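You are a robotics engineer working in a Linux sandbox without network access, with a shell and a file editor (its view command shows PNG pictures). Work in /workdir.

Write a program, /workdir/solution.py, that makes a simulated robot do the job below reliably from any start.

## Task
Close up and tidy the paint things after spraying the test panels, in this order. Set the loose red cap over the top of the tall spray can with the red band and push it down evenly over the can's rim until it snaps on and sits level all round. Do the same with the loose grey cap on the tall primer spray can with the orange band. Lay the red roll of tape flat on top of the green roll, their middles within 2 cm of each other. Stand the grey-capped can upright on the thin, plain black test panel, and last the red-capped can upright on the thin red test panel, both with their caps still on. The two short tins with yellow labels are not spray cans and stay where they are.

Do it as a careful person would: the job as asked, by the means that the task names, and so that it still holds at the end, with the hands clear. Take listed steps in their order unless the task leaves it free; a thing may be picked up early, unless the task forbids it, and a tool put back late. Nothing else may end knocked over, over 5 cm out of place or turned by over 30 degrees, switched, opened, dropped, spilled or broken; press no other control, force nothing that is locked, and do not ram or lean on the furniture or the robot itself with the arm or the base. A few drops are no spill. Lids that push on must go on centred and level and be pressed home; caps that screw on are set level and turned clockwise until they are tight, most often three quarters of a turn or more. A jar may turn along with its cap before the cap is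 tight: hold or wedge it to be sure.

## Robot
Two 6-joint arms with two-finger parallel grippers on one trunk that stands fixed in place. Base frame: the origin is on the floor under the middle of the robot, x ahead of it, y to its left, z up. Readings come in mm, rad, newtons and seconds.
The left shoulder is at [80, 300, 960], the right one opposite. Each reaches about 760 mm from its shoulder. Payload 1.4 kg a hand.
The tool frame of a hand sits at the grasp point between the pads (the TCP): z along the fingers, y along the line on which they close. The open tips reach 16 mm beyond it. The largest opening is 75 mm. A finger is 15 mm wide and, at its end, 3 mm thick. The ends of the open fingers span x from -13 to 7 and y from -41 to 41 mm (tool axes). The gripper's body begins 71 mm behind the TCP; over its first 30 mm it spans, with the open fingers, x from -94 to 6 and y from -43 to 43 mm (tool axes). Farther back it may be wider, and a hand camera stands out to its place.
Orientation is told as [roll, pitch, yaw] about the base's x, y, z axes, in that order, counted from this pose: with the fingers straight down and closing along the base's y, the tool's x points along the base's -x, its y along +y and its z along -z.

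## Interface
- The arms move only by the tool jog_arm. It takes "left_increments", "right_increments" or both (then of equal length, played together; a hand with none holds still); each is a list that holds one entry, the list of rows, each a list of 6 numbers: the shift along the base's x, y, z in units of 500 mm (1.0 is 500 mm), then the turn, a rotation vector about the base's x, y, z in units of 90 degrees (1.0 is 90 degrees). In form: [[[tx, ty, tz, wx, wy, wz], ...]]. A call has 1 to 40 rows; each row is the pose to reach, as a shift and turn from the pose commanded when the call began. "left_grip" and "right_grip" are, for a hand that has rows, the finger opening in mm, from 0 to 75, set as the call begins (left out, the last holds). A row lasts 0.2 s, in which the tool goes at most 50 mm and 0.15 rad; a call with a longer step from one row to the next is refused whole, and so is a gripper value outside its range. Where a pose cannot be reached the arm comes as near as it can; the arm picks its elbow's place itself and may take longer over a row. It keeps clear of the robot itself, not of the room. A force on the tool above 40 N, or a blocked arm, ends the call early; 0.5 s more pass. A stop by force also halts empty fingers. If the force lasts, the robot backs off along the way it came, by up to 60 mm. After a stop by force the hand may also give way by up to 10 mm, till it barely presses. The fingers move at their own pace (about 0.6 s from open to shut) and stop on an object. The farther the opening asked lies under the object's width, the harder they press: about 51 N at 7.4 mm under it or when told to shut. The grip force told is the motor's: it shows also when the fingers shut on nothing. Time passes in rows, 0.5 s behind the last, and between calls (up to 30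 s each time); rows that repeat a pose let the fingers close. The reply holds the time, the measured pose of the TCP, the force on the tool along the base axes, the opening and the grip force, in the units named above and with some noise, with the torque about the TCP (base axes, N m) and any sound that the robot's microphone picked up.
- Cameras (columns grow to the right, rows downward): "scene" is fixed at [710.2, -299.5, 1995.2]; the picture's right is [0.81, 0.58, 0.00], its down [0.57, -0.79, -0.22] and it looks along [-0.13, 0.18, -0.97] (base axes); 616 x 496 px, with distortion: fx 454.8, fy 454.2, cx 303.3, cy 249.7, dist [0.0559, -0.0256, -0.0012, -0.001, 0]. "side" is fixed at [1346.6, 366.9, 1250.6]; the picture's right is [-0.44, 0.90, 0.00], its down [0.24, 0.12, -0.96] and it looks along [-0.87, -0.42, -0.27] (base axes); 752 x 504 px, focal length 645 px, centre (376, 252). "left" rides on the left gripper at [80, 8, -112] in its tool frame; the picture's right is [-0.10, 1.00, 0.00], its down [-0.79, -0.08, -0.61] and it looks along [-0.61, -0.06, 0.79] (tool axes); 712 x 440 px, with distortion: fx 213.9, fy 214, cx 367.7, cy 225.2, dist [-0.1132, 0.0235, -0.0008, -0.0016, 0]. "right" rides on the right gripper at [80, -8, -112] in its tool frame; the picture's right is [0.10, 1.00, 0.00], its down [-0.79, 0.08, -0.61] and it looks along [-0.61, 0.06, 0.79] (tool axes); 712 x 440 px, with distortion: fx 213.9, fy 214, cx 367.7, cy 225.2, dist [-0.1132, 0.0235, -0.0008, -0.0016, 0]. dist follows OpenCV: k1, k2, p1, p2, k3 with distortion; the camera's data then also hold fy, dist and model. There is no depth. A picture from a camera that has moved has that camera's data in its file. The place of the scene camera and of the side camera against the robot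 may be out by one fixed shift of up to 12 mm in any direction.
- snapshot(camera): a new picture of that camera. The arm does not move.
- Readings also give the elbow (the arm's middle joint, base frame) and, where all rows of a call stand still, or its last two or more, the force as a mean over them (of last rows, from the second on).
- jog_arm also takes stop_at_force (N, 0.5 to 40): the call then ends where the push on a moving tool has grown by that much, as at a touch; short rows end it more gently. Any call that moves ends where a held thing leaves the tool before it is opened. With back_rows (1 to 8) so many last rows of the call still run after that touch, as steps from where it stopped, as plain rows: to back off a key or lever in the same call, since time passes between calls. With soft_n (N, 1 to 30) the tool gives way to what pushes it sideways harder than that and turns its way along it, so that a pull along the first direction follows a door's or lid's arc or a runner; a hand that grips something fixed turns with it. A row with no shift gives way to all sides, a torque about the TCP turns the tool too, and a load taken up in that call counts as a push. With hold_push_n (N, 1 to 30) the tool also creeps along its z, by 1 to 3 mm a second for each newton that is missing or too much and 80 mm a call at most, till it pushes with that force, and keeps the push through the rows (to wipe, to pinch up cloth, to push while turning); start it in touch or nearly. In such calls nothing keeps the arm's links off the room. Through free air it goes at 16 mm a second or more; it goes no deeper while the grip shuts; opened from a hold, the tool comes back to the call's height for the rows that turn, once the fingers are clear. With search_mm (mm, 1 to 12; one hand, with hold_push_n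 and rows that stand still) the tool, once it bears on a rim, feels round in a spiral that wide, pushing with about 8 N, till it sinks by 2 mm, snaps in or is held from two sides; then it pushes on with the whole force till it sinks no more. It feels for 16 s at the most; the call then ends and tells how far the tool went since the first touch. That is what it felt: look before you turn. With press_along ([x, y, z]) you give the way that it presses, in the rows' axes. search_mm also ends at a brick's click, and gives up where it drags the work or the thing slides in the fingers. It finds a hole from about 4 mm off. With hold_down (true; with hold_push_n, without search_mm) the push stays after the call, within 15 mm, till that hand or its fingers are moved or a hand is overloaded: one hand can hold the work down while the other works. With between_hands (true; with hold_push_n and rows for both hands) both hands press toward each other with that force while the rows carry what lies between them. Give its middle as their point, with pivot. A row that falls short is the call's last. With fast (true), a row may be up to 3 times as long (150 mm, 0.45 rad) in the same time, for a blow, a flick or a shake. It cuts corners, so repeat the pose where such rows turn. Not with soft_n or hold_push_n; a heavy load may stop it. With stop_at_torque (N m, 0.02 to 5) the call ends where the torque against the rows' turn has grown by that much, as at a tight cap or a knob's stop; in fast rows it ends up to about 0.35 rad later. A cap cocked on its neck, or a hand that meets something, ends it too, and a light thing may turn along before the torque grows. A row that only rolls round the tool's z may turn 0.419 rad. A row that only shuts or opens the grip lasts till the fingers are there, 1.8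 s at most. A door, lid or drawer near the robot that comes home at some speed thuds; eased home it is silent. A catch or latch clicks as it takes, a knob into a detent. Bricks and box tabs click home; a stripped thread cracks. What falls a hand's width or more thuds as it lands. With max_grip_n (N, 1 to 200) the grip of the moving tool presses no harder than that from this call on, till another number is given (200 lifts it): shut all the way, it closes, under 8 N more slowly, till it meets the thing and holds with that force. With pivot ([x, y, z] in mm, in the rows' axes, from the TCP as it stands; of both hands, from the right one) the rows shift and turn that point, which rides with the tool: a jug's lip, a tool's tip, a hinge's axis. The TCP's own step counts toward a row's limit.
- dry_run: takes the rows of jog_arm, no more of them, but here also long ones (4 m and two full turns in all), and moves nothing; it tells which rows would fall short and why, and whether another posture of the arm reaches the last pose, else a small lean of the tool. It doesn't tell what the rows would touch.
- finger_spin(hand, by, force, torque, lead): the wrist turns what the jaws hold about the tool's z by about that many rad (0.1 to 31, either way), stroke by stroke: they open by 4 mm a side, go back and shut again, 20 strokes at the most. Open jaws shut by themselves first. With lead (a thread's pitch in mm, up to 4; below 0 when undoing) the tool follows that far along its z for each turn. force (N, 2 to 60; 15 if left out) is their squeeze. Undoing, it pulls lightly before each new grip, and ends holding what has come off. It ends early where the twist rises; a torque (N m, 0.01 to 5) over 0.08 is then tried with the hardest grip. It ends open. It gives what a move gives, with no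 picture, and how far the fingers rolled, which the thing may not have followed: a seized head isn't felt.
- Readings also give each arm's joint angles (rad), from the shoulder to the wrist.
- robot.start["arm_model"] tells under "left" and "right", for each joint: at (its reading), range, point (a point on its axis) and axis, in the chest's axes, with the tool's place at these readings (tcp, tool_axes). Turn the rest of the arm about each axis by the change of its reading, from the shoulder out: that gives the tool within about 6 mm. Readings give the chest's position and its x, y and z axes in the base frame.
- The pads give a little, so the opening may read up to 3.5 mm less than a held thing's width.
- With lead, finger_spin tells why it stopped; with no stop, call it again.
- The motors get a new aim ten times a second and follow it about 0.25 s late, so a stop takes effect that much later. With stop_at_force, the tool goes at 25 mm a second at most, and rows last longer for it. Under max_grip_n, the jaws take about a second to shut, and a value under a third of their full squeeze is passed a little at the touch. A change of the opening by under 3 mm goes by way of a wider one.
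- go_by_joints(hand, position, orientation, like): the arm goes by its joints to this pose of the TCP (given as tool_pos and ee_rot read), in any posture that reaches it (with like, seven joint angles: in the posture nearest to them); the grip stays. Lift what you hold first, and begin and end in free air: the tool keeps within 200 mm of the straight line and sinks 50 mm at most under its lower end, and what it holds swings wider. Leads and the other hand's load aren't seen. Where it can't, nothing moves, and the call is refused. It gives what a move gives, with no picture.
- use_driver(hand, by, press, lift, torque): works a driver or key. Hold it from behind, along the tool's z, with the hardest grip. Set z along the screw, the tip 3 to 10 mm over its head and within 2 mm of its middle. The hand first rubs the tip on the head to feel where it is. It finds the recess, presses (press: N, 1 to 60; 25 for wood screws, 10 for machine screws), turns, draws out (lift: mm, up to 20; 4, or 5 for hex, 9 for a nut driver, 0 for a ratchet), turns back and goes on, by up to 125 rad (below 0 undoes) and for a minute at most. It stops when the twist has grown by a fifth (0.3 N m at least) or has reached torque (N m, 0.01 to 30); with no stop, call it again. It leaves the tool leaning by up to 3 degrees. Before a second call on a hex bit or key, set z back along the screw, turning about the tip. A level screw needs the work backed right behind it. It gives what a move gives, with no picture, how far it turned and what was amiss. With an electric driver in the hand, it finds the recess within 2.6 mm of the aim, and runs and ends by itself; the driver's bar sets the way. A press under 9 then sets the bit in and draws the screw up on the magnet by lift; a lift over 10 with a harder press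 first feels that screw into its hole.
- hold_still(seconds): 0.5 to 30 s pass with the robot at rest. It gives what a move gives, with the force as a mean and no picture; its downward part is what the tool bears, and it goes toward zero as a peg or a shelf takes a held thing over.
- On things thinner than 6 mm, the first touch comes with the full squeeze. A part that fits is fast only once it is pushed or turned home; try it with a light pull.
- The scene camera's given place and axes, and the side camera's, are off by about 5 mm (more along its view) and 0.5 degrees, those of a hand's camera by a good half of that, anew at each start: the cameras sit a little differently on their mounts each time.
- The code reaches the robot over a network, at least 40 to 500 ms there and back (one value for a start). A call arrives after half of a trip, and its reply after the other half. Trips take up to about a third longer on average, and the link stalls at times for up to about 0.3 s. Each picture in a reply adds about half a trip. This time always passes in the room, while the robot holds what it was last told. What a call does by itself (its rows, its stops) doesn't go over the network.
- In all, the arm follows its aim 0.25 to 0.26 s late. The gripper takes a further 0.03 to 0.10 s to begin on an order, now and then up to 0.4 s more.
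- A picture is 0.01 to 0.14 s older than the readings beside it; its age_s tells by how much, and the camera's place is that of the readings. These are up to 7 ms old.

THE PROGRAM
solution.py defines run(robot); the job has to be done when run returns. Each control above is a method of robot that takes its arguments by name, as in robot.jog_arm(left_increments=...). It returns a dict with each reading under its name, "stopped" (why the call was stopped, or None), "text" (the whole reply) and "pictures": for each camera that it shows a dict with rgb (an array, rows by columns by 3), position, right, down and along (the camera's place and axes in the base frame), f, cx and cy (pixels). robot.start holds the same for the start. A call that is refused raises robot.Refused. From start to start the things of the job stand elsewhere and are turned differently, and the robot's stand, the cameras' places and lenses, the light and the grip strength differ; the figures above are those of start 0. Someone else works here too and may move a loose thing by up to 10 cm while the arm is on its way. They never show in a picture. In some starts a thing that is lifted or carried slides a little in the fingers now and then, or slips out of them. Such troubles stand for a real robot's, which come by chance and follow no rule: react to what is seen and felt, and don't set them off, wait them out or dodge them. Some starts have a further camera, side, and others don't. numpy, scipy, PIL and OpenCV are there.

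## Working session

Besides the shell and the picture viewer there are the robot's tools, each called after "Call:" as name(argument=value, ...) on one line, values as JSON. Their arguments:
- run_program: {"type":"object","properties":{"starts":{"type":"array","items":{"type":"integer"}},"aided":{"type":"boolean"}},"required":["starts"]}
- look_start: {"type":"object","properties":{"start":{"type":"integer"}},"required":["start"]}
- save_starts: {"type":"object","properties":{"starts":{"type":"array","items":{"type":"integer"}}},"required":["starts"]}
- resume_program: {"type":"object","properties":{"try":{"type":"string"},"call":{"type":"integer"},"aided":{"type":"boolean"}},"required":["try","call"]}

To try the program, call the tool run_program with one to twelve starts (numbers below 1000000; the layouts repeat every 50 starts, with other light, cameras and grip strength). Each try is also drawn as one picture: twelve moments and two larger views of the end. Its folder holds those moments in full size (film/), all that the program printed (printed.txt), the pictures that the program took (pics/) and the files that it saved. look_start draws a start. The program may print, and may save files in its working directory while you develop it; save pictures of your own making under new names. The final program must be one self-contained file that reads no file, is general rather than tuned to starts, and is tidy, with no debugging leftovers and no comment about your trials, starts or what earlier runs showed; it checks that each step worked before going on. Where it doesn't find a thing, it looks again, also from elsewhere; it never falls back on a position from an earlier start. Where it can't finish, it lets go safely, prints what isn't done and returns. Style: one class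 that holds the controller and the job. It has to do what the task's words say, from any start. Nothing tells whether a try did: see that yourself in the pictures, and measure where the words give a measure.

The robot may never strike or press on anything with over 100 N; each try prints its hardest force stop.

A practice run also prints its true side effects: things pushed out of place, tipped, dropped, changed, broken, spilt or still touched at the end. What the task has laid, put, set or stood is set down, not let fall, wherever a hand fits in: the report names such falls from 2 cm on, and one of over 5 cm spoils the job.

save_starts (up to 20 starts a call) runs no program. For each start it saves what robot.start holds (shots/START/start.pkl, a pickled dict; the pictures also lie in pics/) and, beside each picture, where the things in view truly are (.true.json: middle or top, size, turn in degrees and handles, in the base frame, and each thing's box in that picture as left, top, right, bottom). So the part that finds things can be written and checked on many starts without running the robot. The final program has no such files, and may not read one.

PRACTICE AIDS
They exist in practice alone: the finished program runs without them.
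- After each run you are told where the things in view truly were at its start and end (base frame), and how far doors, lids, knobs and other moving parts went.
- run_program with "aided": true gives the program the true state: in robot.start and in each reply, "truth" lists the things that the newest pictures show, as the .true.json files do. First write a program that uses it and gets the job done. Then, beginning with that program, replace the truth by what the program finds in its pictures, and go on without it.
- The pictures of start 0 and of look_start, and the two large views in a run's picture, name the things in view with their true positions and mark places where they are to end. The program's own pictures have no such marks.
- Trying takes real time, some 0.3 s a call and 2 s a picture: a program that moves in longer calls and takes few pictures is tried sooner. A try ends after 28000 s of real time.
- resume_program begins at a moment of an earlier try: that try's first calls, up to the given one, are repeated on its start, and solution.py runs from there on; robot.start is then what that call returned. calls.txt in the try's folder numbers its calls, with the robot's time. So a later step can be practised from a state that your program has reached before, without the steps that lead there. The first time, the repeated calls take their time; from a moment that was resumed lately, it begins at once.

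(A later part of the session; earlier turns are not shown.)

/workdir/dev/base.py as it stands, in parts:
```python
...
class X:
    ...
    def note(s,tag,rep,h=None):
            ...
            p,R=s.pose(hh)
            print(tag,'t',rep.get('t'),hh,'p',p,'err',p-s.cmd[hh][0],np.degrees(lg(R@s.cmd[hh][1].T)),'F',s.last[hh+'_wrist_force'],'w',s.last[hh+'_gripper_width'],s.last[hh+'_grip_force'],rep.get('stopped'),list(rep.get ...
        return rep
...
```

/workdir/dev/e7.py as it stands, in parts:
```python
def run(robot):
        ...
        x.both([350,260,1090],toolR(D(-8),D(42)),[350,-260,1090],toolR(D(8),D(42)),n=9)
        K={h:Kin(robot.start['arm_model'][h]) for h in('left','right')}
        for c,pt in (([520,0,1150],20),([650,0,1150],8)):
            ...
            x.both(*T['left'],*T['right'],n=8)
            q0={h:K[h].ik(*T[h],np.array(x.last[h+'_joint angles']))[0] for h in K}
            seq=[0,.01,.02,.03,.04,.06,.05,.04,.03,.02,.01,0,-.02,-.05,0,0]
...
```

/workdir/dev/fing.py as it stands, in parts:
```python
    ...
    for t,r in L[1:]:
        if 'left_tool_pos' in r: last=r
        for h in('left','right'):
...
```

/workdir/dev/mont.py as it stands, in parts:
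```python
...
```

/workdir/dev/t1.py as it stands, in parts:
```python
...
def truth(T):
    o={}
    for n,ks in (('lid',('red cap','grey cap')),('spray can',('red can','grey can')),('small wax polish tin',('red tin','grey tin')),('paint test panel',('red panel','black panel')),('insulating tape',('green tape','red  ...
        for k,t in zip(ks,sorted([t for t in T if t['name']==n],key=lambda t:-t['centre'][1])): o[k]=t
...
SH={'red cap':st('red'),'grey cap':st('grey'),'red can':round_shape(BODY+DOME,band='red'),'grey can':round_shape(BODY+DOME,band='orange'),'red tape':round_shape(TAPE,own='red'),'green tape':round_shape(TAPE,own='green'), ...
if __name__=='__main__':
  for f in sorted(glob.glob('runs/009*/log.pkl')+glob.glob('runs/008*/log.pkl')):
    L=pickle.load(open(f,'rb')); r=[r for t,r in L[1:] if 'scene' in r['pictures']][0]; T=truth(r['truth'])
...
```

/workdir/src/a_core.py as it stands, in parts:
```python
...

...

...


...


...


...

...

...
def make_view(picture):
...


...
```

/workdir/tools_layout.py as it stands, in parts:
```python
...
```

View /workdir/view/a.png

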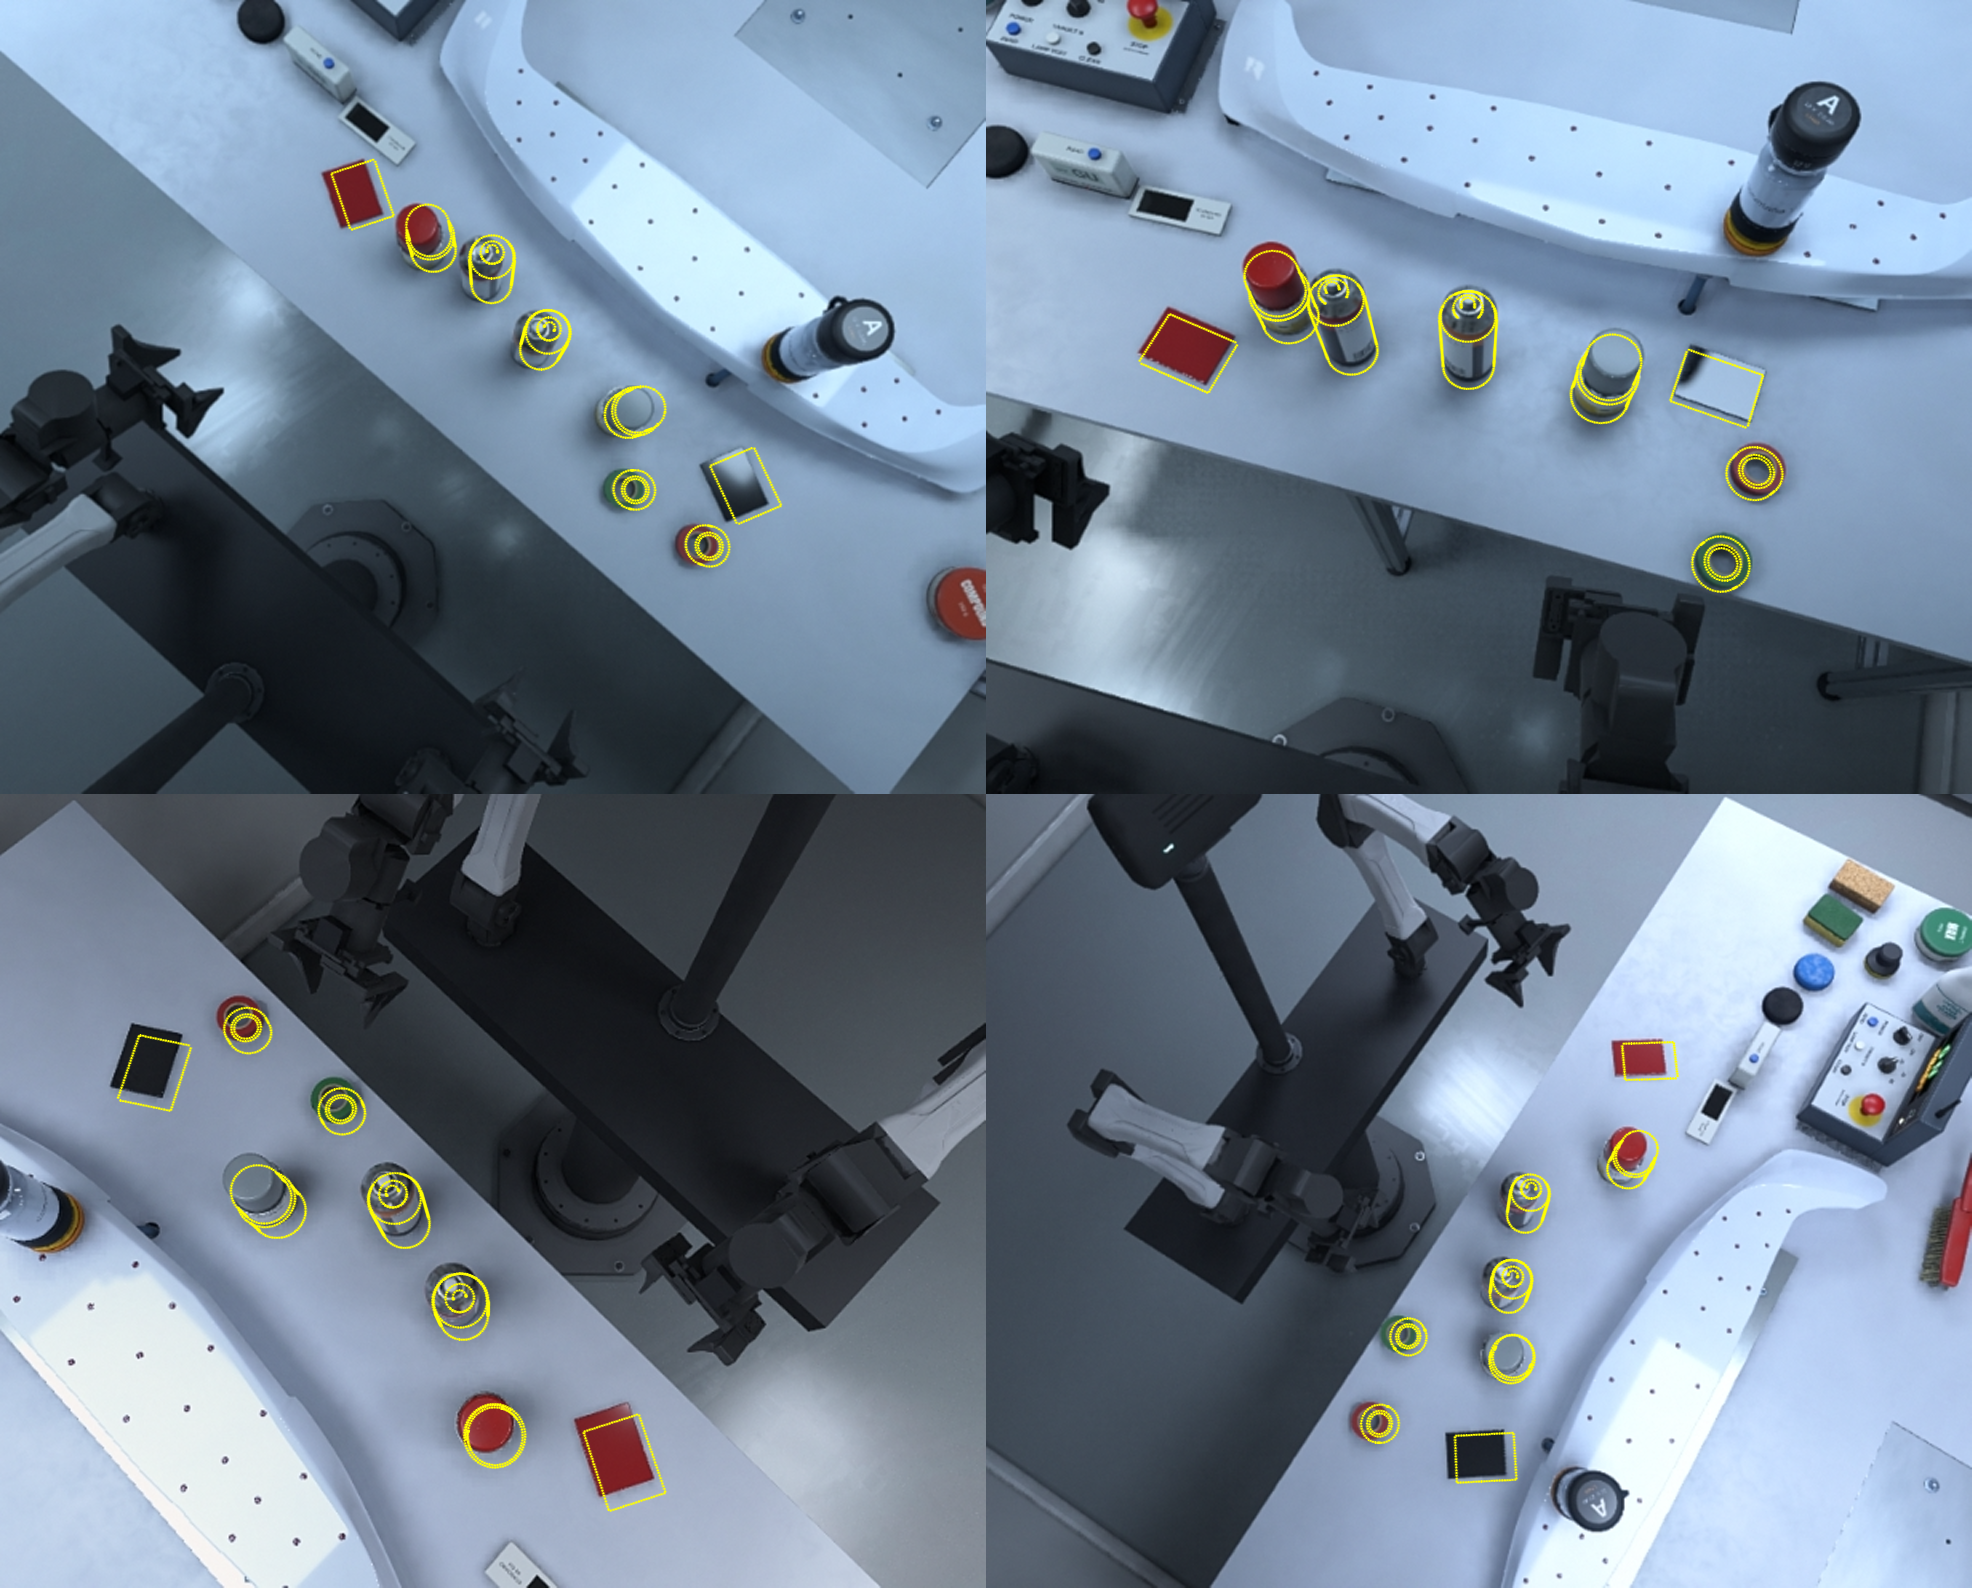

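```bash
cd /workdir; python - <<'E'
s=open('src/a_core.py').read()
s=s.replace('''        given=pose(axes, picture["position"]), lens=picture.get("dist", np.zeros(5)),
        focal=np.array([picture["f"], picture.get("fy", picture["f"])]),
        centre=np.array([picture["cx"], picture["cy"]]), fields={})''','''        given=pose(axes, picture["position"]), lens=np.float32(picture.get("dist", [0] * 5)),
        focal=np.float32([picture["f"], picture.get("fy", picture["f"])]),
        centre=np.float32([picture["cx"], picture["cy"]]), fields={})''')
s=s.replace('''HUES = {''','''# Balls (x, y, z, radius) that fill the fingers, and the rest of the hand with its camera.
FINGER_BALLS = [(0, 36, 8, 8), (-6, 34, -14, 13), (-16, 38, -38, 22)]
BODY_BALLS = [(-20, 35, -80, 28), (-65, 35, -80, 28), (-44, 0, -125, 36), (-44, 0, -165, 40),
              (35, 0, -118, 14), (80, 6, -116, 19)]
JOINTS = [0, 1, 3, 4, 5, 6]
STIFFNESS = np.array([80, 80, 80, 10, 10, 10]) * 1000.0  # N mm per rad
FRICTION = np.array([2.5, 8.5, 6.5, 7, 3.5, 4]) / 1000  # rad by which a joint trails its aim
PLAY = np.array([0.7, 1.0, 1.0, 4.0, 1.5, 1.5]) * DEG  # how far a joint may lie from its reading
HUES = {''')
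s=s.replace('''# ---------------------------------------------------------------- shapes
''','''def facing(heading, pitch):
    """Axes of a tool that points along heading, pitch below the level, with its jaws level."""
    return rotation([0, 0, heading]) @ rotation([0, np.pi / 2 + pitch, 0])


def tool_for(grip, place, heading):
    """Pose of the tool at which a thing that sits at grip in the hand stands upright at place."""
    tool = inv(grip)
    return pose(rotation([0, 0, heading - np.arctan2(-tool[0, 1], tool[1, 1])]), place) @ tool


def backed(tool, back, up):
    """The pose drawn back along its heading, and raised."""
    ahead = np.cross(tool[:3, 1], [0, 0, 1])
    return pose(tool[:3, :3], tool[:3, 3] - back * ahead / norm(ahead) + [0, 0, up])


def in_steps(stations, stride):
    """Poses along straight lines through the stations, easing in and out of each line."""
    poses = []
    for start, end in zip(stations, stations[1:]):
        step = offset(end, start)
        count = int(np.ceil(1.3 * max(norm(step[:3]), 300 * norm(step[3:]), 0.01) / stride))
        share = np.arange(1, count + 1) / count
        poses += [shifted(start, step * s) for s in share - 0.05 * np.sin(2 * np.pi * share)]
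    return poses


# ---------------------------------------------------------------- arms

def make_arm(model, chest):
    points = carry(chest, model["point"])[JOINTS]
    axes = np.array(model["axis"])[JOINTS] @ chest[:3, :3].T
    limits, zero = np.array(model["range"], float)[JOINTS], np.array(model["at"])[JOINTS]
    upper, lower = (link / norm(link) for link in np.diff(points[1:4], axis=0))
    limits[2, 0] = max(limits[2, 0], zero[2] - np.arccos(upper @ lower) + 0.1)
    return SimpleNamespace(points=points, axes=axes / norm(axes, axis=1, keepdims=True),
                           limits=limits, zero=zero,
                           tool=chest @ pose(square(np.array(model["tool_axes"]).T), model["tcp"]))


def chain(arm, joints):
    """Pose of the tool, and the points and directions of the joints' axes."""
    turn, shift, points, axes = np.eye(3), np.zeros(3), [], []
    for point, axis, angle in zip(arm.points, arm.axes, joints - arm.zero):
        points.append(turn @ point + shift)
        axes.append(turn @ axis)
        turn = turn @ rotation(axis * angle)
        shift = points[-1] - turn @ point
    return pose(turn, shift) @ arm.tool, np.array(points), np.array(axes)


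def forward(arm, joints):
    return chain(arm, joints)[0]


def solve(arm, goal, joints, margin=0.0):
    """Joint angles for a pose of the tool, and by how many mm they miss it."""
    for _ in range(25):
        tool, points, axes = chain(arm, joints)
        miss = offset(goal, tool) * [1, 1, 1, 200, 200, 200]
        if norm(miss) < 0.03:
            break
        slope = np.c_[np.cross(axes, tool[:3, 3] - points), 200 * axes]
        step = slope @ np.linalg.solve(slope.T @ slope + 20 * np.eye(6), miss)
        joints = (joints + step * min(1, 0.4 / abs(step).max())).clip(
            arm.limits[:, 0] + margin, arm.limits[:, 1] - margin)
    return joints, norm(miss)


def lean(arm, joints, lift):
    """How far the soft joints must be aimed beyond their angles to lift with that force."""
    tool, points, axes = chain(arm, joints)
    return lift * np.cross(axes, tool[:3, 3] - points)[:, 2] / STIFFNESS


# ---------------------------------------------------------------- shapes
''')
open('src/a_core.py','w').write(s)
E
cat > src/b_job.py <<'E'


# ---------------------------------------------------------------- the job

class PaintJob:
    """The controller of both arms, the map of the table, and the job's steps."""

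    def __init__(self, robot):
        self.robot, self.readings = robot, dict(robot.start)
        self.things, self.whites = {}, {}
        self.slots = {"left": np.arange(9), "right": np.arange(9, 18), "scene": np.arange(18, 24)}
        for name, shape, level in (
                ("red cap", round_shape(CAP, own="red"), TIN_TOP),
                ("red cap's tin", round_shape(TIN), 0),
                ("green tape", round_shape(TAPE, own="green"), 0),
                ("red tape", round_shape(TAPE, own="red"), 0),
                ("red panel", panel_shape("red"), 0),
                ("red can", round_shape(BODY + DOME, band="red"), 0),
                ("grey can", round_shape(BODY + DOME, band="orange"), 0),
                ("grey cap", round_shape(CAP, own="grey"), TIN_TOP),
                ("grey cap's tin", round_shape(TIN), 0),
                ("black panel", panel_shape("black"), 0)):
            self.things[name] = SimpleNamespace(
                name=name, shape=shape, level=level, known=False, grip=None,
                slots=np.arange(3) + 24 + 3 * len(self.things))
        self.state = np.zeros(24 + 3 * len(self.things))
        self.covariance = np.diag(np.r_[np.tile(np.r_[PLAY, 2, 2, 3], 2), 9, 9, 10, [0.6 * DEG] * 3,
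                                        np.ones(3 * len(self.things))] ** 2)
        chest = pose(square(np.array(self.readings["chest axes"]).T), self.readings["chest position"])
        self.arms = {hand: make_arm(robot.start["arm_model"][hand], chest) for hand in HANDS}
        for hand, arm in self.arms.items():
            arm.name, arm.held, arm.mount, arm.load = hand, None, None, 0.0
            self.read_joints(arm)
            arm.aim, arm.looked = arm.joints, None
            arm.drift, arm.trim = np.zeros(6), np.zeros(6)

    # ------------------------------------------------------------ the map

    def tool(self, arm, joints=None, state=None):
        """Where the tool truly is at these readings of the joints."""
        error = (self.state if state is None else state)[self.slots[arm.name]]
        joints = arm.joints if joints is None else joints
        return pose(place=error[6:]) @ forward(arm, joints + error[:6])

    def joints_for(self, arm, goal, seed, margin=0.0):
        error = self.state[self.slots[arm.name]]
        joints, miss = solve(arm, pose(place=-error[6:]) @ goal, seed + error[:6], margin)
        return joints - error[:6], miss

    def eye(self, view, state=None):
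        state = self.state if state is None else state
        if view.arm is None:
            return shifted(view.given, state[view.slots])
        return self.tool(view.arm, view.joints, state) @ view.arm.mount

    def stand(self, thing, state=None):
        x, y, yaw = (self.state if state is None else state)[thing.slots]
        return pose(rotation([0, 0, yaw]), (x, y, TABLE + thing.level))

    def place(self, thing, up=0.0):
        return self.stand(thing)[:3, 3] + [0, 0, up]

    def standing(self, *but):
        return [thing for thing in self.things.values()
                if thing.known and thing.grip is None and all(thing is not other for other in but)]

    def put_on_map(self, thing, place, doubt, yaw=0.0):
        slots = thing.slots
        self.state[slots] = [place[0], place[1], yaw]
        self.covariance[slots, :] = self.covariance[:, slots] = 0
        self.covariance[slots, slots] = np.square([doubt, doubt, 1e-3 if thing.shape.round else 0.1])
        thing.known = True

    def loosen(self, slots, doubt):
        self.covariance[slots, slots] += np.square(doubt)

    def expect(self, view, thing):
        """The thing's pose in the camera's frame, how that hangs on the state, and its doubt."""
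        def relative(state):
            return inv(self.eye(view, state)) @ self.stand(thing, state)

        frame, slope = relative(self.state), np.zeros((6, len(self.state)))
        for slot in (*view.slots, *thing.slots):
            nudge = 1e-3 * (np.arange(len(self.state)) == slot)
            slope[:, slot] = offset(relative(self.state + nudge), frame) / 1e-3
        return frame, slope, slope @ self.covariance @ slope.T + spread(frame, [0.4] * 3, [0.2] * 3)

    def fuse(self, view, thing, fit):
        """Iterated Kalman update with the fit of one thing."""
        before = self.state
        for _ in range(2):
            frame, slope, doubt = self.expect(view, thing)
            gain = self.covariance @ slope.T @ inv(np.eye(6) + fit.information @ doubt)
            news = offset(fit.frame, frame) + slope @ (self.state - before)
            self.state = before + gain @ (fit.information @ news + fit.pull)
        after = self.covariance - gain @ fit.information @ slope @ self.covariance
        self.covariance = (after + after.T) / 2

    # ------------------------------------------------------------ seeing

    def picture(self, camera):
        view = make_view(self.robot.snapshot(camera=camera)["pictures"][camera])
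        if camera not in self.whites:
            self.whites[camera] = table_white(view)
        develop(view, self.whites[camera])
        view.slots, view.arm, view.hand = self.slots[camera], self.arms.get(camera), []
        if view.arm:
            self.attach(view, view.arm)
        return view

    def attach(self, view, arm):
        """Tie a hand camera's view to its arm's posture, its fingers and what they hold."""
        if arm.mount is None:
            arm.told = inv(view.given) @ forward(arm, arm.joints)
            fingers = locate(view, finger_shape(), arm.told, spread(arm.told, [3] * 3, [0.05] * 3))
            arm.mount = inv(fingers.frame if fingers and fingers.edges > 0.5 else arm.told)
        view.joints = arm.joints = solve(arm, view.given @ arm.told, arm.joints)[0]
        if arm.looked is not None:
            moved = abs(arm.joints - arm.looked)
            self.loosen(view.slots[:6], PLAY * 0.3 * np.minimum(1, 0.15 + moved + moved.max()))
        arm.looked = arm.joints
        finger = np.array(FINGER_EDGE + FINGER_ROOT) + [1, self.width(arm) / 2 - 37.5, 1]
        body = list(product((-94, 7), (-64, 64), (-58, -190)))
        view.hand = [(inv(arm.mount), hull(part)) for part in (finger, finger * [1, -1, 1], body)]

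    def blockers(self, view, *but):
        back = inv(self.eye(view))
        solids = [(back @ self.stand(thing), thing.shape.hull) for thing in self.standing(*but)
                  if thing.shape.round]
        if view.arm and view.arm.held:
            solids.append((inv(view.arm.mount) @ view.arm.held.grip, view.arm.held.shape.hull))
        return solids + view.hand

    def track(self, view, thing):
        """Fit a thing where the map has it, and take a good fit into the map."""
        frame, _, doubt = self.expect(view, thing)
        fit = locate(view, thing.shape, frame, doubt, self.blockers(view, thing))
        if fit:
            fit.good = fit.edges > 0.45 and fit.score > 0.8 and fit.surprise < 4.5
            if fit.good:
                self.fuse(view, thing, fit)
        return fit

    def search(self, thing, views, around=None):
        """Find a thing anywhere in reach, or around a place, by the evidence of all the views."""
        if around is None:
            patches = [patch for patch in product(range(380, 800, 100), range(-600, 601, 100))
                       if np.hypot(patch[0] - 60, abs(patch[1]) - 300) < 800]
        else:
            patches = [around[:2] + step for step in product((-100, -50, 0, 50, 100), repeat=2)]
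        others = [other for other in self.standing(thing) if other.shape.round == thing.shape.round]
        start = self.state, self.covariance, thing.known
        best, tried = (0.15, start), []
        for view in views:
            found = sweep(view, thing.shape, self.eye(view, start[0]), TABLE + thing.level, patches,
                          100 if around is None else 50, self.blockers(view, thing))
            fresh = 0
            for _, x, y, yaw in found:
                taken = [start[0][other.slots[:2]] for other in others] + tried
                if fresh == 4 or any(norm(spot - [x, y]) < 25 for spot in taken):
                    continue
                fresh += 1
                tried.append(np.array([x, y]))
                self.state, self.covariance = start[0].copy(), start[1].copy()
                self.put_on_map(thing, (x, y), 12, yaw)
                fits = [self.track(one, thing) for one in sorted(views, key=lambda one: one is not view)]
                evidence = sum(max(fit.score - 0.85, -0.2) * fit.share if fit.good else -0.2 * fit.share
                               for fit in fits if fit)
                if evidence > best[0]:
                    best = evidence, (self.state, self.covariance, True)
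            self.state, self.covariance, thing.known = start
            if best[0] > 0.3 * len(views):
                break
        self.state, self.covariance, thing.known = best[1]
        return best[1] is not start

    def width(self, arm):
        return self.readings[arm.name + "_gripper_width"]

    def read_joints(self, arm):
        turn = Rotation.from_euler("xyz", self.readings[arm.name + "_ee_rot"]).as_matrix()
        told = pose(turn @ facing(0, np.pi / 2), self.readings[arm.name + "_tool_pos"])
        arm.joints = solve(arm, told, np.array(self.readings[arm.name + "_joint angles"])[JOINTS])[0]
E
cat > dev/t3.py <<'E'
import sys,glob,pickle,time; sys.path[:0]=['dev','src']
exec(open('src/a_core.py').read()+open('src/b_job.py').read())
from t1 import truth
from mont import grid
np.set_printoptions(precision=2,suppress=True,linewidth=220)
class Fake:
    def __init__(s,L):
        s.start=dict(L[0][1]); s.pics={}
        for t,r in L[1:]:
            if 'left_tool_pos' in r: s.start.update(r)
            else: s.pics.update(r['pictures']); s.truth=getattr(s,'truth',r.get('truth'))
    def snapshot(s,camera): return {'pictures':{camera:s.pics[camera]}}
def job(f):
    L=pickle.load(open(f,'rb')); fk=Fake(L); T=truth(fk.truth); j=PaintJob(fk); t0=time.time()
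    views=[j.picture(c) for c in('scene','left','right')]; log=[]
    tr=j.track
    def track(v,t):
        fit=tr(v,t); log.append((t.name,views.index(v) if 0 else [i for i,w in enumerate(views) if w is v][0],j.place(t)[:2],fit)); return fit
    j.track=track; out=f[9:16]+'\n'
    for t in j.things.values():
        if 'tin' in t.name:
            j.put_on_map(t,j.place(j.things[t.name[:-6]]),6); [j.track(v,t) for v in views]; ok=True
        else: ok=j.search(t,views)
        c=np.array(T[t.name.replace(" cap's","")]['centre'][:2])
        g=[l for l in log if l[0]==t.name]; tru=[l for l in g if norm(l[2]-c)<28][:3]; fal=[l for l in g if norm(l[2]-c)>=28 and l[3]]
        out+='  %-14s %d %s '%(t.name,ok,(j.place(t)[:2]-c).round())+' '.join('v%d e%.2f c%.2f s%.1f h%.1f|'%(l[1],l[3].edges,l[3].colour,l[3].surprise,l[3].share) for l in tru if l[3])+' false '+' '.join('%.2f'%max([l[3].score for l in fal if l[1]==k],default=0) for k in range(3))+'\n'
    E=np.array([j.place(t)[:2]-T[t.name.replace(" cap's","")]['centre'][:2] for t in j.things.values()])
    out+=' t%.0f mean %s max %.1f  L %s R %s'%(time.time()-t0,E.mean(0),norm(E-E.mean(0),axis=1).max(),j.state[:6]/DEG,j.state[9:15]/DEG)
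    return out
if __name__=='__main__':
    from multiprocessing import Pool
    cv2.setNumThreads(0)
    for o in Pool(2).imap(job,sorted(glob.glob('runs/009*/log.pkl'))): print(o)
E
OMP_NUM_THREADS=1 python dev/t3.py
```

```text
start53
  red cap        1 [-18. -17.] v0 e0.92 c0.97 s1.7 h1.0| v1 e0.66 c0.98 s1.3 h1.0| v2 e0.33 c0.72 s1.1 h1.0| false 1.51 0.77 0.77
  red cap's tin  1 [-16. -19.] v0 e0.64 c0.23 s1.0 h0.8| v1 e0.63 c0.81 s0.9 h1.0| v2 e0.37 c0.53 s1.3 h1.0| false 0.00 0.00 0.00
  green tape     1 [-11.  -4.] v0 e0.91 c0.81 s0.7 h1.0| v1 e0.65 c0.77 s4.0 h1.0| v2 e0.91 c0.86 s4.2 h0.9| false 0.87 0.65 0.92
  red tape       1 [-12.  -5.] v0 e0.86 c0.98 s0.4 h1.0| v1 e0.62 c0.88 s2.3 h0.9| v2 e0.89 c0.92 s1.4 h0.4| false 0.79 0.73 0.80
  red panel      1 [-2. -1.] v0 e0.93 c0.93 s1.8 h1.0| v1 e0.88 c0.96 s4.5 h1.0| v2 e0.78 c0.91 s2.2 h1.0| false 0.94 0.60 0.87
  red can        1 [-4. -6.] v0 e0.60 c0.29 s0.4 h1.0| v1 e0.60 c0.95 s1.9 h1.0| v2 e0.48 c0.92 s3.7 h1.0| false 1.10 0.79 0.67
  grey can       1 [-6. -5.] v0 e0.64 c0.22 s0.2 h1.0| v1 e0.45 c0.95 s0.7 h1.0| v2 e0.55 c0.95 s0.6 h1.0| false 0.81 0.72 0.75
  grey cap       1 [-6. -7.] v0 e0.86 c0.98 s0.2 h1.0| v1 e0.39 c0.97 s3.4 h1.0| v2 e0.58 c0.97 s2.4 h1.0| false 1.10 0.98 0.82
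  grey cap's tin 1 [-8. -6.] v0 e0.75 c0.50 s0.9 h0.9| v1 e0.62 c0.69 s1.3 h1.0| v2 e0.67 c0.72 s3.1 h1.0| false 0.00 0.00 0.00
  black panel    1 [-7. -7.] v0 e0.93 c0.98 s1.0 h1.0| v2 e0.81 c0.74 s2.7 h1.0| false 0.94 1.13 0.63
 t30 mean [-5.29 -5.59] max 5.9  L [ 0.39  0.09 -0.37  2.24  0.74  0.22] R [-0.33 -3.83 -0.3   0.85 -1.51 -1.61]
start58
  red cap        1 [-5. -1.] v0 e0.86 c0.98 s0.4 h1.0| v1 e0.66 c0.97 s1.4 h1.0| v2 e0.67 c0.97 s1.9 h1.0| false 0.90 0.53 0.79
  red cap's tin  1 [-5. -0.] v0 e0.82 c0.33 s1.1 h0.8| v1 e0.63 c0.79 s2.7 h1.0| v2 e0.60 c0.59 s2.6 h1.0| false 0.00 0.00 0.00
  green tape     1 [ -2. -12.] v0 e0.94 c0.96 s0.5 h1.0| v1 e0.80 c0.83 s1.5 h1.0| v2 e0.93 c0.84 s4.7 h1.0| false 0.95 0.26 0.30
  red tape       1 [-0. -7.] v0 e0.94 c0.98 s0.2 h1.0| v2 e0.92 c0.93 s4.0 h0.4| false 0.70 0.69 0.83
  red panel      1 [-5. -1.] v0 e0.81 c0.98 s0.8 h1.0| v1 e0.72 c0.97 s1.8 h0.8| v2 e0.81 c0.92 s1.9 h1.0| false 0.95 0.86 0.94
  red can        1 [-2. -1.] v0 e0.82 c0.27 s0.5 h1.0| v1 e0.51 c0.93 s3.2 h1.0| v2 e0.56 c0.95 s3.6 h1.0| false 1.14 0.66 0.77
  grey can       1 [-2. -2.] v0 e0.68 c0.31 s0.3 h1.0| v1 e0.49 c0.93 s1.7 h1.0| v2 e0.54 c0.96 s2.0 h1.0| false 0.67 0.54 0.74
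  grey cap       1 [ 0. -3.] v0 e0.89 c0.98 s0.3 h1.0| v1 e0.46 c0.96 s0.9 h0.7| v2 e0.60 c0.98 s1.4 h1.0| false 1.16 0.36 0.29
  grey cap's tin 1 [-3. -4.] v0 e0.83 c0.50 s1.0 h1.0| v1 e0.69 c0.89 s3.8 h0.6| v2 e0.73 c0.73 s0.6 h1.0| false 0.00 0.00 0.00
  black panel    1 [-2. -7.] v0 e0.94 c0.98 s0.9 h1.0| v1 e0.76 c0.65 s3.7 h1.0| v2 e0.89 c0.94 s1.7 h1.0| false 0.98 0.00 0.63
 t26 mean [-0.91 -2.73] max 4.0  L [-0.18 -1.61 -1.57  0.21 -1.47 -1.98] R [-0.35 -1.    0.08  1.44  0.47 -0.66]
start63
  red cap        1 [5. 3.] v0 e0.88 c0.96 s1.4 h1.0| v1 e0.71 c0.95 s1.9 h1.0| v2 e0.45 c0.82 s1.1 h1.0| false 1.47 1.23 0.93
  red cap's tin  1 [7. 3.] v0 e0.62 c0.20 s0.9 h0.9| v1 e0.55 c0.76 s1.0 h1.0| v2 e0.23 c0.47 s1.1 h0.9| false 0.00 0.00 0.00
  green tape     1 [5. 3.] v0 e0.89 c0.67 s0.4 h1.0| v1 e0.56 c0.71 s1.7 h1.0| v2 e0.92 c0.78 s1.2 h1.0| false 0.86 0.60 0.89
  red tape       1 [5. 0.] v0 e0.85 c0.98 s0.4 h1.0| v1 e0.60 c0.79 s0.5 h1.0| v2 e0.87 c0.97 s1.8 h1.0| false 0.73 0.73 0.90
  red panel      1 [7. 3.] v0 e0.76 c0.98 s1.3 h1.0| v1 e0.96 c0.96 s4.4 h1.0| v2 e0.91 c0.91 s2.4 h1.0| false 0.80 0.49 0.94
  red can        0 [-504.   29.] v0 e0.63 c0.36 s0.4 h1.0| v1 e0.42 c0.91 s1.4 h1.0| v2 e0.61 c0.94 s1.4 h1.0| false 1.12 0.76 0.66
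  grey can       0 [-555.  171.] v0 e0.63 c0.23 s0.4 h1.0| v1 e0.37 c0.95 s0.7 h1.0| v2 e0.55 c0.94 s1.1 h1.0| false 0.77 0.94 0.70
  grey cap       1 [ 9. -1.] v0 e0.76 c0.98 s0.3 h1.0| v1 e0.10 c0.33 s2.3 h1.0| v2 e0.53 c0.98 s2.3 h1.0| false 1.35 0.86 0.90
  grey cap's tin 1 [ 6. -1.] v0 e0.56 c0.50 s0.6 h1.0| v1 e0.15 c0.06 s0.7 h1.0| v2 e0.66 c0.77 s2.9 h1.0| false 0.00 0.00 0.00
  black panel    1 [ 9. -3.] v0 e0.81 c0.98 s0.8 h1.0| v2 e0.90 c0.73 s1.4 h1.0| false 1.02 0.00 0.96
 t25 mean [-100.04   19.4 ] max 479.6  L [-0.06 -1.29 -0.87 -0.01 -0.46 -0.62] R [ 0.28  0.7  -0.1   0.52  1.01 -2.92]
start67
  red cap        1 [ 0. -4.] v0 e0.87 c0.96 s1.1 h1.0| v1 e0.67 c0.98 s1.9 h1.0| v2 e0.61 c0.96 s2.0 h1.0| false 0.88 0.73 0.71
  red cap's tin  1 [ 1. -0.] v0 e0.69 c0.32 s1.2 h0.9| v1 e0.56 c0.81 s6.1 h1.0| v2 e0.49 c0.67 s3.7 h1.0| false 0.00 0.00 0.00
  green tape     1 [ 8. -1.] v0 e0.70 c0.38 s0.1 h1.0| v1 e0.69 c0.72 s1.3 h1.0| v2 e0.68 c0.73 s3.1 h1.0| false 0.92 0.89 0.84
  red tape       1 [13. -4.] v0 e0.83 c0.96 s0.3 h1.0| v1 e0.67 c0.84 s2.0 h1.0| v2 e0.81 c0.97 s2.1 h1.0| false 0.73 0.77 0.78
  red panel      1 [9. 1.] v0 e0.93 c0.98 s1.8 h1.0| v1 e0.82 c0.95 s4.2 h1.0| v2 e0.87 c0.85 s1.4 h1.0| false 0.79 0.71 0.82
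  red can        1 [ 9. -0.] v0 e0.85 c0.13 s0.3 h1.0| v1 e0.48 c0.96 s1.2 h1.0| v2 e0.60 c0.95 s1.4 h1.0| false 1.00 0.73 0.77
  grey can       1 [10. -2.] v0 e0.79 c0.15 s0.5 h1.0| v1 e0.57 c0.94 s1.0 h1.0| v2 e0.53 c0.93 s1.2 h1.0| false 0.67 0.87 0.60
  grey cap       1 [-41. 231.] v0 e0.66 c0.90 s0.2 h1.0| v2 e0.33 c0.98 s1.0 h1.0| false 1.38 0.92 0.89
  grey cap's tin 1 [-33. 237.]  false 1.02 0.20 0.43
  black panel    1 [13. -7.] v0 e0.79 c0.98 s0.7 h1.0| v1 e0.65 c0.62 s2.2 h1.0| v2 e0.80 c0.81 s1.9 h1.0| false 0.95 0.00 0.00
 t26 mean [ 2.06 43.36] max 195.9  L [ 0.58 -2.76 -0.22 -2.68  0.69  0.5 ] R [-1.51 -0.99 -0.48 -0.52  0.55  2.65]
start68
  red cap        1 [-4. -5.] v0 e0.91 c0.96 s2.9 h1.0| v1 e0.72 c0.95 s1.5 h1.0| v2 e0.59 c0.97 s1.5 h1.0| false 0.88 0.79 0.74
  red cap's tin  1 [-12.  -4.] v0 e0.54 c0.50 s1.9 h0.5| v1 e0.38 c0.72 s1.2 h1.0| v2 e0.02 c0.61 s0.5 h1.0| false 0.00 0.00 0.00
  green tape     1 [-121.  -44.] v0 e0.90 c0.02 s1.5 h1.0| v1 e0.64 c0.04 s0.9 h1.0| v2 e0.80 c0.03 s2.9 h1.0| false 1.51 1.10 1.40
  red tape       1 [131.  37.]  false 1.48 1.15 1.36
  red panel      1 [ 6. -5.] v0 e0.79 c0.81 s1.9 h1.0| v1 e0.87 c0.96 s4.0 h1.0| v2 e0.91 c0.91 s1.4 h1.0| false 0.96 0.94 0.85
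  red can        0 [-667. -149.] v0 e0.69 c0.20 s0.3 h1.0| v1 e0.45 c0.93 s1.7 h1.0| v2 e0.35 c0.90 s2.3 h1.0| false 0.79 1.10 0.76
  grey can       1 [ 3. -2.] v0 e0.73 c0.34 s0.8 h1.0| v1 e0.49 c0.96 s2.2 h1.0| v2 e0.53 c0.96 s1.6 h1.0| false 0.77 0.59 0.67
  grey cap       0 [-670.  170.] v0 e0.74 c0.98 s0.4 h1.0| v1 e0.42 c0.97 s1.0 h1.0| v2 e0.41 c0.97 s1.1 h1.0| false 1.27 0.94 1.00
  grey cap's tin 1 [-670.  170.]  false 0.25 0.00 0.00
  black panel    1 [ 3. -6.] v0 e0.95 c0.98 s1.2 h1.0| v1 e0.89 c0.55 s0.7 h1.0| v2 e0.81 c0.87 s1.4 h1.0| false 1.05 0.00 1.03
 t30 mean [-199.72   16.83] max 495.8  L [-0.39 -0.15 -0.09  0.53 -1.59  1.11] R [-1.41 -0.23 -0.05  0.95 -0.85  4.22]
start75
  red cap        1 [-15.  -5.] v0 e0.91 c0.97 s3.1 h1.0| v1 e0.63 c0.96 s0.8 h1.0| v2 e0.65 c0.97 s1.3 h1.0| false 0.81 0.52 0.64
  red cap's tin  1 [-19.  -4.] v0 e0.74 c0.45 s1.2 h0.9| v1 e0.37 c0.83 s4.3 h1.0| v2 e0.48 c0.66 s5.4 h1.0| false 0.00 0.00 0.00
  green tape     1 [-1. -2.] v0 e0.88 c0.94 s1.2 h1.0| v1 e0.42 c0.51 s4.5 h1.0| v2 e0.92 c0.86 s3.1 h1.0| false 0.88 0.55 0.92
  red tape       1 [-0. -3.] v0 e0.87 c0.98 s1.1 h1.0| v1 e0.57 c0.34 s3.7 h1.0| v2 e0.89 c0.96 s4.3 h0.8| false 0.68 0.74 0.80
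  red panel      1 [-11.  -7.] v0 e0.78 c0.98 s2.4 h1.0| v1 e0.23 c0.64 s3.8 h1.0| v2 e0.74 c0.92 s3.7 h1.0| false 0.74 1.15 0.96
  red can        0 [-552.   -7.] v0 e0.72 c0.23 s0.9 h1.0| v1 e0.42 c0.94 s5.5 h1.0| v2 e0.46 c0.93 s1.5 h1.0| false 0.75 0.71 0.64
  grey can       1 [-2. -0.] v0 e0.70 c0.60 s1.1 h1.0| v1 e0.15 c0.03 s2.4 h1.0| v2 e0.48 c0.93 s0.8 h1.0| false 0.78 0.57 0.90
  grey cap       1 [2. 1.] v0 e0.76 c0.98 s0.7 h1.0| v1 e0.17 c0.95 s3.8 h1.0| v2 e0.61 c0.91 s2.0 h1.0| false 1.07 0.91 0.86
  grey cap's tin 1 [-1. -0.] v0 e0.73 c0.22 s0.8 h0.8| v1 e0.23 c0.06 s4.3 h0.9| v2 e0.67 c0.70 s2.8 h1.0| false 0.00 0.00 0.00
  black panel    1 [4. 0.] v0 e0.75 c0.98 s1.1 h1.0| v2 e0.90 c0.75 s1.9 h1.0| false 0.98 0.56 0.81
 t37 mean [-57.36  -1.11] max 494.7  L [-0.18  0.59 -0.05 -0.44  0.09  0.9 ] R [-0.49 -1.85 -0.01 -0.36 -0.2   2.16]
start76
  red cap        1 [-12.  -1.] v0 e0.90 c0.97 s2.3 h1.0| v1 e0.65 c0.96 s1.0 h1.0| v2 e0.52 c0.97 s1.9 h1.0| false 0.86 0.67 0.60
  red cap's tin  1 [-13.   1.] v0 e0.77 c0.50 s1.8 h1.0| v1 e0.60 c0.78 s2.7 h1.0| v2 e0.35 c0.59 s1.0 h1.0| false 0.00 0.00 0.00
  green tape     1 [-8.  1.] v0 e0.92 c0.92 s0.7 h1.0| v1 e0.78 c0.81 s2.3 h1.0| v2 e0.92 c0.90 s1.6 h1.0| false 0.87 0.41 0.82
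  red tape       1 [-8.  1.] v0 e0.86 c0.97 s0.6 h1.0| v1 e0.42 c0.63 s0.8 h1.0| v2 e0.79 c0.96 s1.6 h1.0| false 0.71 0.71 0.89
  red panel      1 [-8.  2.] v0 e0.76 c0.98 s1.9 h1.0| v1 e0.97 c0.97 s4.3 h1.0| v2 e0.88 c0.92 s2.1 h1.0| false 0.81 0.94 0.93
  red can        0 [-577. -156.] v0 e0.66 c0.15 s0.6 h1.0| v1 e0.59 c0.90 s1.5 h1.0| v2 e0.35 c0.87 s3.2 h1.0| false 1.07 1.14 0.84
  grey can       1 [-9.  2.] v0 e0.75 c0.15 s0.5 h1.0| v1 e0.50 c0.93 s1.3 h1.0| v2 e0.54 c0.93 s1.2 h1.0| false 0.75 0.62 0.70
  grey cap       1 [-7.  2.] v0 e0.83 c0.98 s0.6 h1.0| v1 e0.36 c0.98 s2.1 h1.0| v2 e0.54 c0.98 s0.4 h1.0| false 1.27 1.00 0.76
  grey cap's tin 1 [-8.  1.] v0 e0.75 c0.44 s0.7 h0.9| v1 e0.62 c0.70 s3.5 h1.0| v2 e0.72 c0.70 s2.5 h1.0| false 0.00 0.00 0.00
  black panel    1 [-5.  0.] v0 e0.79 c0.98 s1.2 h1.0| v1 e0.86 c0.61 s2.1 h0.9| v2 e0.88 c0.96 s2.5 h1.0| false 1.05 0.56 0.81
 t27 mean [-64.13 -14.18] max 532.1  L [-0.96 -0.65  0.13  3.03 -0.86  0.66] R [ 0.15 -1.92 -0.11  1.44 -1.14 -2.38]
start77
  red cap        1 [1. 3.] v0 e0.82 c0.98 s2.3 h1.0| v1 e0.66 c0.98 s0.6 h1.0| v2 e0.46 c0.91 s0.8 h1.0| false 0.87 0.76 0.67
  red cap's tin  1 [4. 5.] v0 e0.68 c0.54 s1.2 h0.9| v1 e0.54 c0.62 s2.2 h1.0| v2 e0.30 c0.64 s3.1 h1.0| false 0.00 0.00 0.00
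  green tape     1 [ 4. -3.] v0 e0.87 c0.78 s0.7 h1.0| v1 e0.67 c0.71 s3.8 h1.0| v2 e0.91 c0.91 s2.2 h1.0| false 0.89 0.65 0.77
  red tape       1 [ 5. -4.] v0 e0.87 c0.98 s0.1 h1.0| v1 e0.64 c0.77 s1.2 h1.0| v2 e0.76 c0.95 s0.7 h1.0| false 0.70 0.72 0.88
  red panel      1 [6. 1.] v0 e0.89 c0.98 s1.5 h1.0| v1 e0.83 c0.96 s2.4 h1.0| v2 e0.86 c0.91 s2.3 h1.0| false 0.75 0.34 0.00
  red can        1 [4. 0.] v0 e0.60 c0.76 s0.6 h1.0| v1 e0.48 c0.89 s1.3 h1.0| v2 e0.55 c0.92 s1.1 h1.0| false 1.03 0.64 0.72
  grey can       1 [ 3. -0.] v0 e0.62 c0.75 s0.9 h1.0| v1 e0.60 c0.92 s0.9 h1.0| v2 e0.54 c0.86 s0.9 h0.8| false 0.56 0.54 0.65
  grey cap       0 [-670.  220.] v0 e0.88 c0.27 s0.3 h1.0| v1 e0.30 c0.92 s2.6 h1.0| v2 e0.34 c0.98 s1.2 h1.0| false 1.04 0.66 0.94
  grey cap's tin 1 [-670.  220.]  false 0.00 0.00 0.00
  black panel    0 [-719.  362.] v2 e0.79 c0.65 s1.6 h1.0| v0 e0.76 c0.11 s1.3 h1.0| v1 e0.57 c0.20 s1.2 h1.0| false 1.01 1.13 1.22
 t35 mean [-204.13   80.73] max 586.7  L [-0.55 -1.46 -0.52  0.83 -0.76  0.67] R [ 0.23  0.26 -0.19  1.16  1.3  -0.66]
start80
  red cap        1 [ -0. -30.] v0 e0.93 c0.97 s2.8 h1.0| v1 e0.65 c0.97 s1.0 h1.0| v2 e0.27 c0.46 s1.0 h1.0| false 1.53 1.22 0.67
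  red cap's tin  1 [  2. -31.]  false 0.72 1.05 0.64
  green tape     1 [  2. -19.] v0 e0.93 c0.95 s1.1 h1.0| v1 e0.82 c0.80 s5.6 h0.6| v2 e0.89 c0.76 s2.1 h0.9| false 0.91 0.34 0.93
  red tape       1 [ -5. -18.] v0 e0.90 c0.98 s0.9 h1.0| v1 e0.15 c0.04 s3.3 h1.0| v2 e0.89 c0.93 s3.3 h0.3| false 0.72 0.74 0.85
  red panel      1 [  9. -15.] v0 e0.72 c0.98 s2.4 h1.0| v1 e0.83 c0.97 s4.5 h0.9| v2 e0.86 c0.93 s3.6 h1.0| false 1.29 1.02 1.44
  red can        0 [-490.  -62.] v0 e0.71 c0.14 s1.4 h1.0| v1 e0.58 c0.91 s1.9 h1.0| v2 e0.32 c0.74 s0.7 h1.0| false 0.94 0.74 0.65
  grey can       1 [-0. -8.] v0 e0.72 c0.53 s0.9 h1.0| v1 e0.48 c0.96 s3.2 h1.0| v2 e0.62 c0.96 s2.8 h1.0| false 0.79 1.13 1.04
  grey cap       1 [ -5. -14.] v0 e0.76 c0.98 s0.5 h1.0| v2 e0.57 c0.98 s2.7 h1.0| false 1.30 0.84 1.18
  grey cap's tin 1 [ -6. -15.] v0 e0.79 c0.35 s0.6 h0.8| v2 e0.76 c0.61 s1.1 h1.0| false 0.00 0.00 0.00
  black panel    1 [-12. -19.] v0 e0.82 c0.98 s0.7 h1.0| v1 e0.85 c0.65 s2.0 h1.0| v2 e0.91 c0.94 s1.1 h1.0| false 0.98 0.00 0.89
 t39 mean [-51.   -17.65] max 441.2  L [ 0.38  0.1  -0.26 -1.59 -0.24 -0.3 ] R [-1.03 -1.85 -0.24  2.67 -1.11 -1.34]
start82
  red cap        1 [  4. -12.] v0 e0.94 c0.97 s3.0 h1.0| v1 e0.62 c0.98 s1.2 h1.0| v2 e0.65 c0.97 s1.3 h1.0| false 0.86 0.67 0.60
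  red cap's tin  1 [ 7. -9.] v0 e0.75 c0.49 s1.4 h1.0| v1 e0.53 c0.75 s4.2 h1.0| v2 e0.56 c0.60 s2.9 h1.0| false 0.00 0.00 0.00
  green tape     1 [8. 0.] v0 e0.87 c0.86 s0.9 h1.0| v1 e0.81 c0.84 s4.2 h1.0| v2 e0.89 c0.94 s4.0 h0.9| false 0.88 0.64 0.86
  red tape       1 [ 5. -1.] v0 e0.88 c0.97 s0.4 h1.0| v1 e0.58 c0.77 s2.0 h1.0| v2 e0.84 c0.97 s1.3 h1.0| false 0.69 0.73 0.84
  red panel      1 [11. -3.] v0 e0.86 c0.98 s2.1 h1.0| v1 e0.78 c0.96 s7.0 h1.0| v2 e0.83 c0.91 s1.8 h1.0| false 0.97 0.87 0.93
  red can        0 [-603.  -65.] v0 e0.77 c0.19 s0.5 h1.0| v1 e0.57 c0.91 s1.5 h0.8| v2 e0.44 c0.91 s0.8 h1.0| false 1.10 0.76 0.62
  grey can       1 [ 5. -1.] v0 e0.67 c0.44 s0.5 h1.0| v1 e0.51 c0.91 s0.7 h1.0| v2 e0.55 c0.95 s1.2 h1.0| false 0.84 0.61 0.74
  grey cap       1 [ 5. -3.] v0 e0.79 c0.91 s0.5 h1.0| v1 e0.35 c0.97 s2.3 h1.0| v2 e0.58 c0.98 s1.6 h1.0| false 1.13 0.91 0.96
  grey cap's tin 1 [ 5. -3.] v0 e0.63 c0.53 s0.5 h0.8| v1 e0.56 c0.67 s2.6 h1.0| v2 e0.73 c0.69 s0.9 h1.0| false 0.00 0.00 0.00
  black panel    1 [ 3. -6.] v0 e0.96 c0.98 s0.8 h1.0| v1 e0.83 c0.67 s3.9 h1.0| v2 e0.91 c0.94 s3.7 h1.0| false 0.95 0.00 0.00
 t35 mean [-56.23  -9.68] max 549.6  L [ 0.54  0.46 -0.12  1.07  1.48 -2.69] R [-0.34 -1.51  0.22 -0.61 -0.58 -0.17]
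start86
  red cap        1 [-7.  1.] v0 e0.95 c0.98 s2.0 h1.0| v1 e0.68 c0.98 s0.8 h1.0| v2 e0.65 c0.96 s1.5 h1.0| false 0.79 0.86 0.87
  red cap's tin  1 [-4.  2.] v0 e0.84 c0.50 s1.1 h1.0| v1 e0.60 c0.84 s2.9 h1.0| v2 e0.58 c0.66 s3.2 h1.0| false 0.00 0.00 0.00
  green tape     1 [6. 1.] v0 e0.89 c0.95 s0.9 h1.0| v1 e0.77 c0.80 s3.5 h1.0| v2 e0.92 c0.91 s3.6 h1.0| false 0.90 0.63 0.86
  red tape       1 [ 8. -0.] v0 e0.89 c0.98 s0.4 h1.0| v1 e0.61 c0.88 s0.7 h1.0| v2 e0.85 c0.97 s1.3 h1.0| false 0.68 0.71 0.74
  red panel      1 [2. 4.] v0 e0.81 c0.98 s1.3 h1.0| v1 e0.82 c0.96 s2.1 h1.0| v2 e0.86 c0.93 s1.8 h1.0| false 0.42 0.36 0.64
  red can        1 [5. 5.] v0 e0.77 c0.41 s0.8 h1.0| v1 e0.52 c0.92 s1.6 h0.9| v2 e0.57 c0.91 s0.9 h1.0| false 1.11 0.71 0.76
  grey can       1 [5. 2.] v0 e0.59 c0.77 s0.6 h1.0| v1 e0.48 c0.92 s0.9 h1.0| v2 e0.51 c0.93 s0.9 h1.0| false 0.49 1.04 0.71
  grey cap       1 [6. 2.] v0 e0.77 c0.98 s0.4 h0.9| v2 e0.40 c0.97 s1.7 h1.0| false 1.02 0.92 0.99
  grey cap's tin 1 [6. 1.] v0 e0.80 c0.31 s0.5 h0.5| v2 e0.70 c0.78 s2.4 h1.0| false 0.00 0.00 0.00
  black panel    1 [ 9. -1.] v0 e0.77 c0.96 s0.6 h1.0| v1 e0.87 c0.57 s1.2 h1.0| v2 e0.82 c0.56 s2.0 h1.0| false 0.96 0.88 0.47
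 t30 mean [4.91 1.62] max 5.2  L [-0.54 -0.84 -0.38  1.16 -1.32 -1.37] R [-0.03 -3.01 -0.41 -1.38 -0.69 -0.47]
start89
  red cap        1 [ 5. -5.] v0 e0.91 c0.97 s3.1 h1.0| v1 e0.66 c0.98 s0.7 h1.0| v2 e0.67 c0.98 s1.0 h1.0| false 0.92 0.69 1.05
  red cap's tin  1 [ 5. -4.] v0 e0.76 c0.50 s1.7 h1.0| v1 e0.69 c0.80 s3.5 h1.0| v2 e0.53 c0.63 s2.4 h1.0| false 0.00 0.00 0.00
  green tape     1 [ 5. -0.] v0 e0.90 c0.95 s0.9 h1.0| v1 e0.75 c0.82 s2.6 h1.0| v2 e0.91 c0.75 s1.7 h0.9| false 0.91 0.70 0.91
  red tape       1 [ 5. -2.] v0 e0.91 c0.98 s0.5 h1.0| v1 e0.68 c0.91 s0.8 h1.0| v2 e0.90 c0.97 s1.2 h0.9| false 0.75 0.73 0.89
  red panel      1 [ 9. -0.] v0 e0.95 c0.98 s1.8 h1.0| v1 e0.90 c0.96 s2.5 h1.0| v2 e0.84 c0.92 s1.7 h0.9| false 0.27 0.37 0.00
  red can        0 [-601.   11.] v0 e0.80 c0.15 s0.8 h1.0| v1 e0.53 c0.94 s1.8 h1.0| v2 e0.24 c0.87 s1.6 h1.0| false 1.12 0.70 0.68
  grey can       1 [ 7. -1.] v0 e0.77 c0.39 s0.5 h1.0| v1 e0.53 c0.96 s2.1 h1.0| v2 e0.57 c0.96 s0.9 h1.0| false 0.89 1.05 0.74
  grey cap       1 [ 9. -2.] v0 e0.86 c0.98 s0.4 h1.0| v2 e0.55 c0.98 s0.6 h1.0| false 1.37 0.87 0.86
  grey cap's tin 1 [ 7. -3.] v0 e0.67 c0.37 s0.8 h0.9| v2 e0.70 c0.70 s3.8 h1.0| false 0.00 0.00 0.00
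  black panel    1 [ 9. -2.] v0 e0.83 c0.98 s0.7 h1.0| v2 e0.88 c0.82 s1.7 h1.0| false 1.00 1.22 0.00
 t32 mean [-52.66   0.09] max 548.4  L [ 0.   -0.19  0.03 -0.23  0.87 -0.19] R [-0.49 -0.77 -0.46 -0.77 -0.06  0.05]
```

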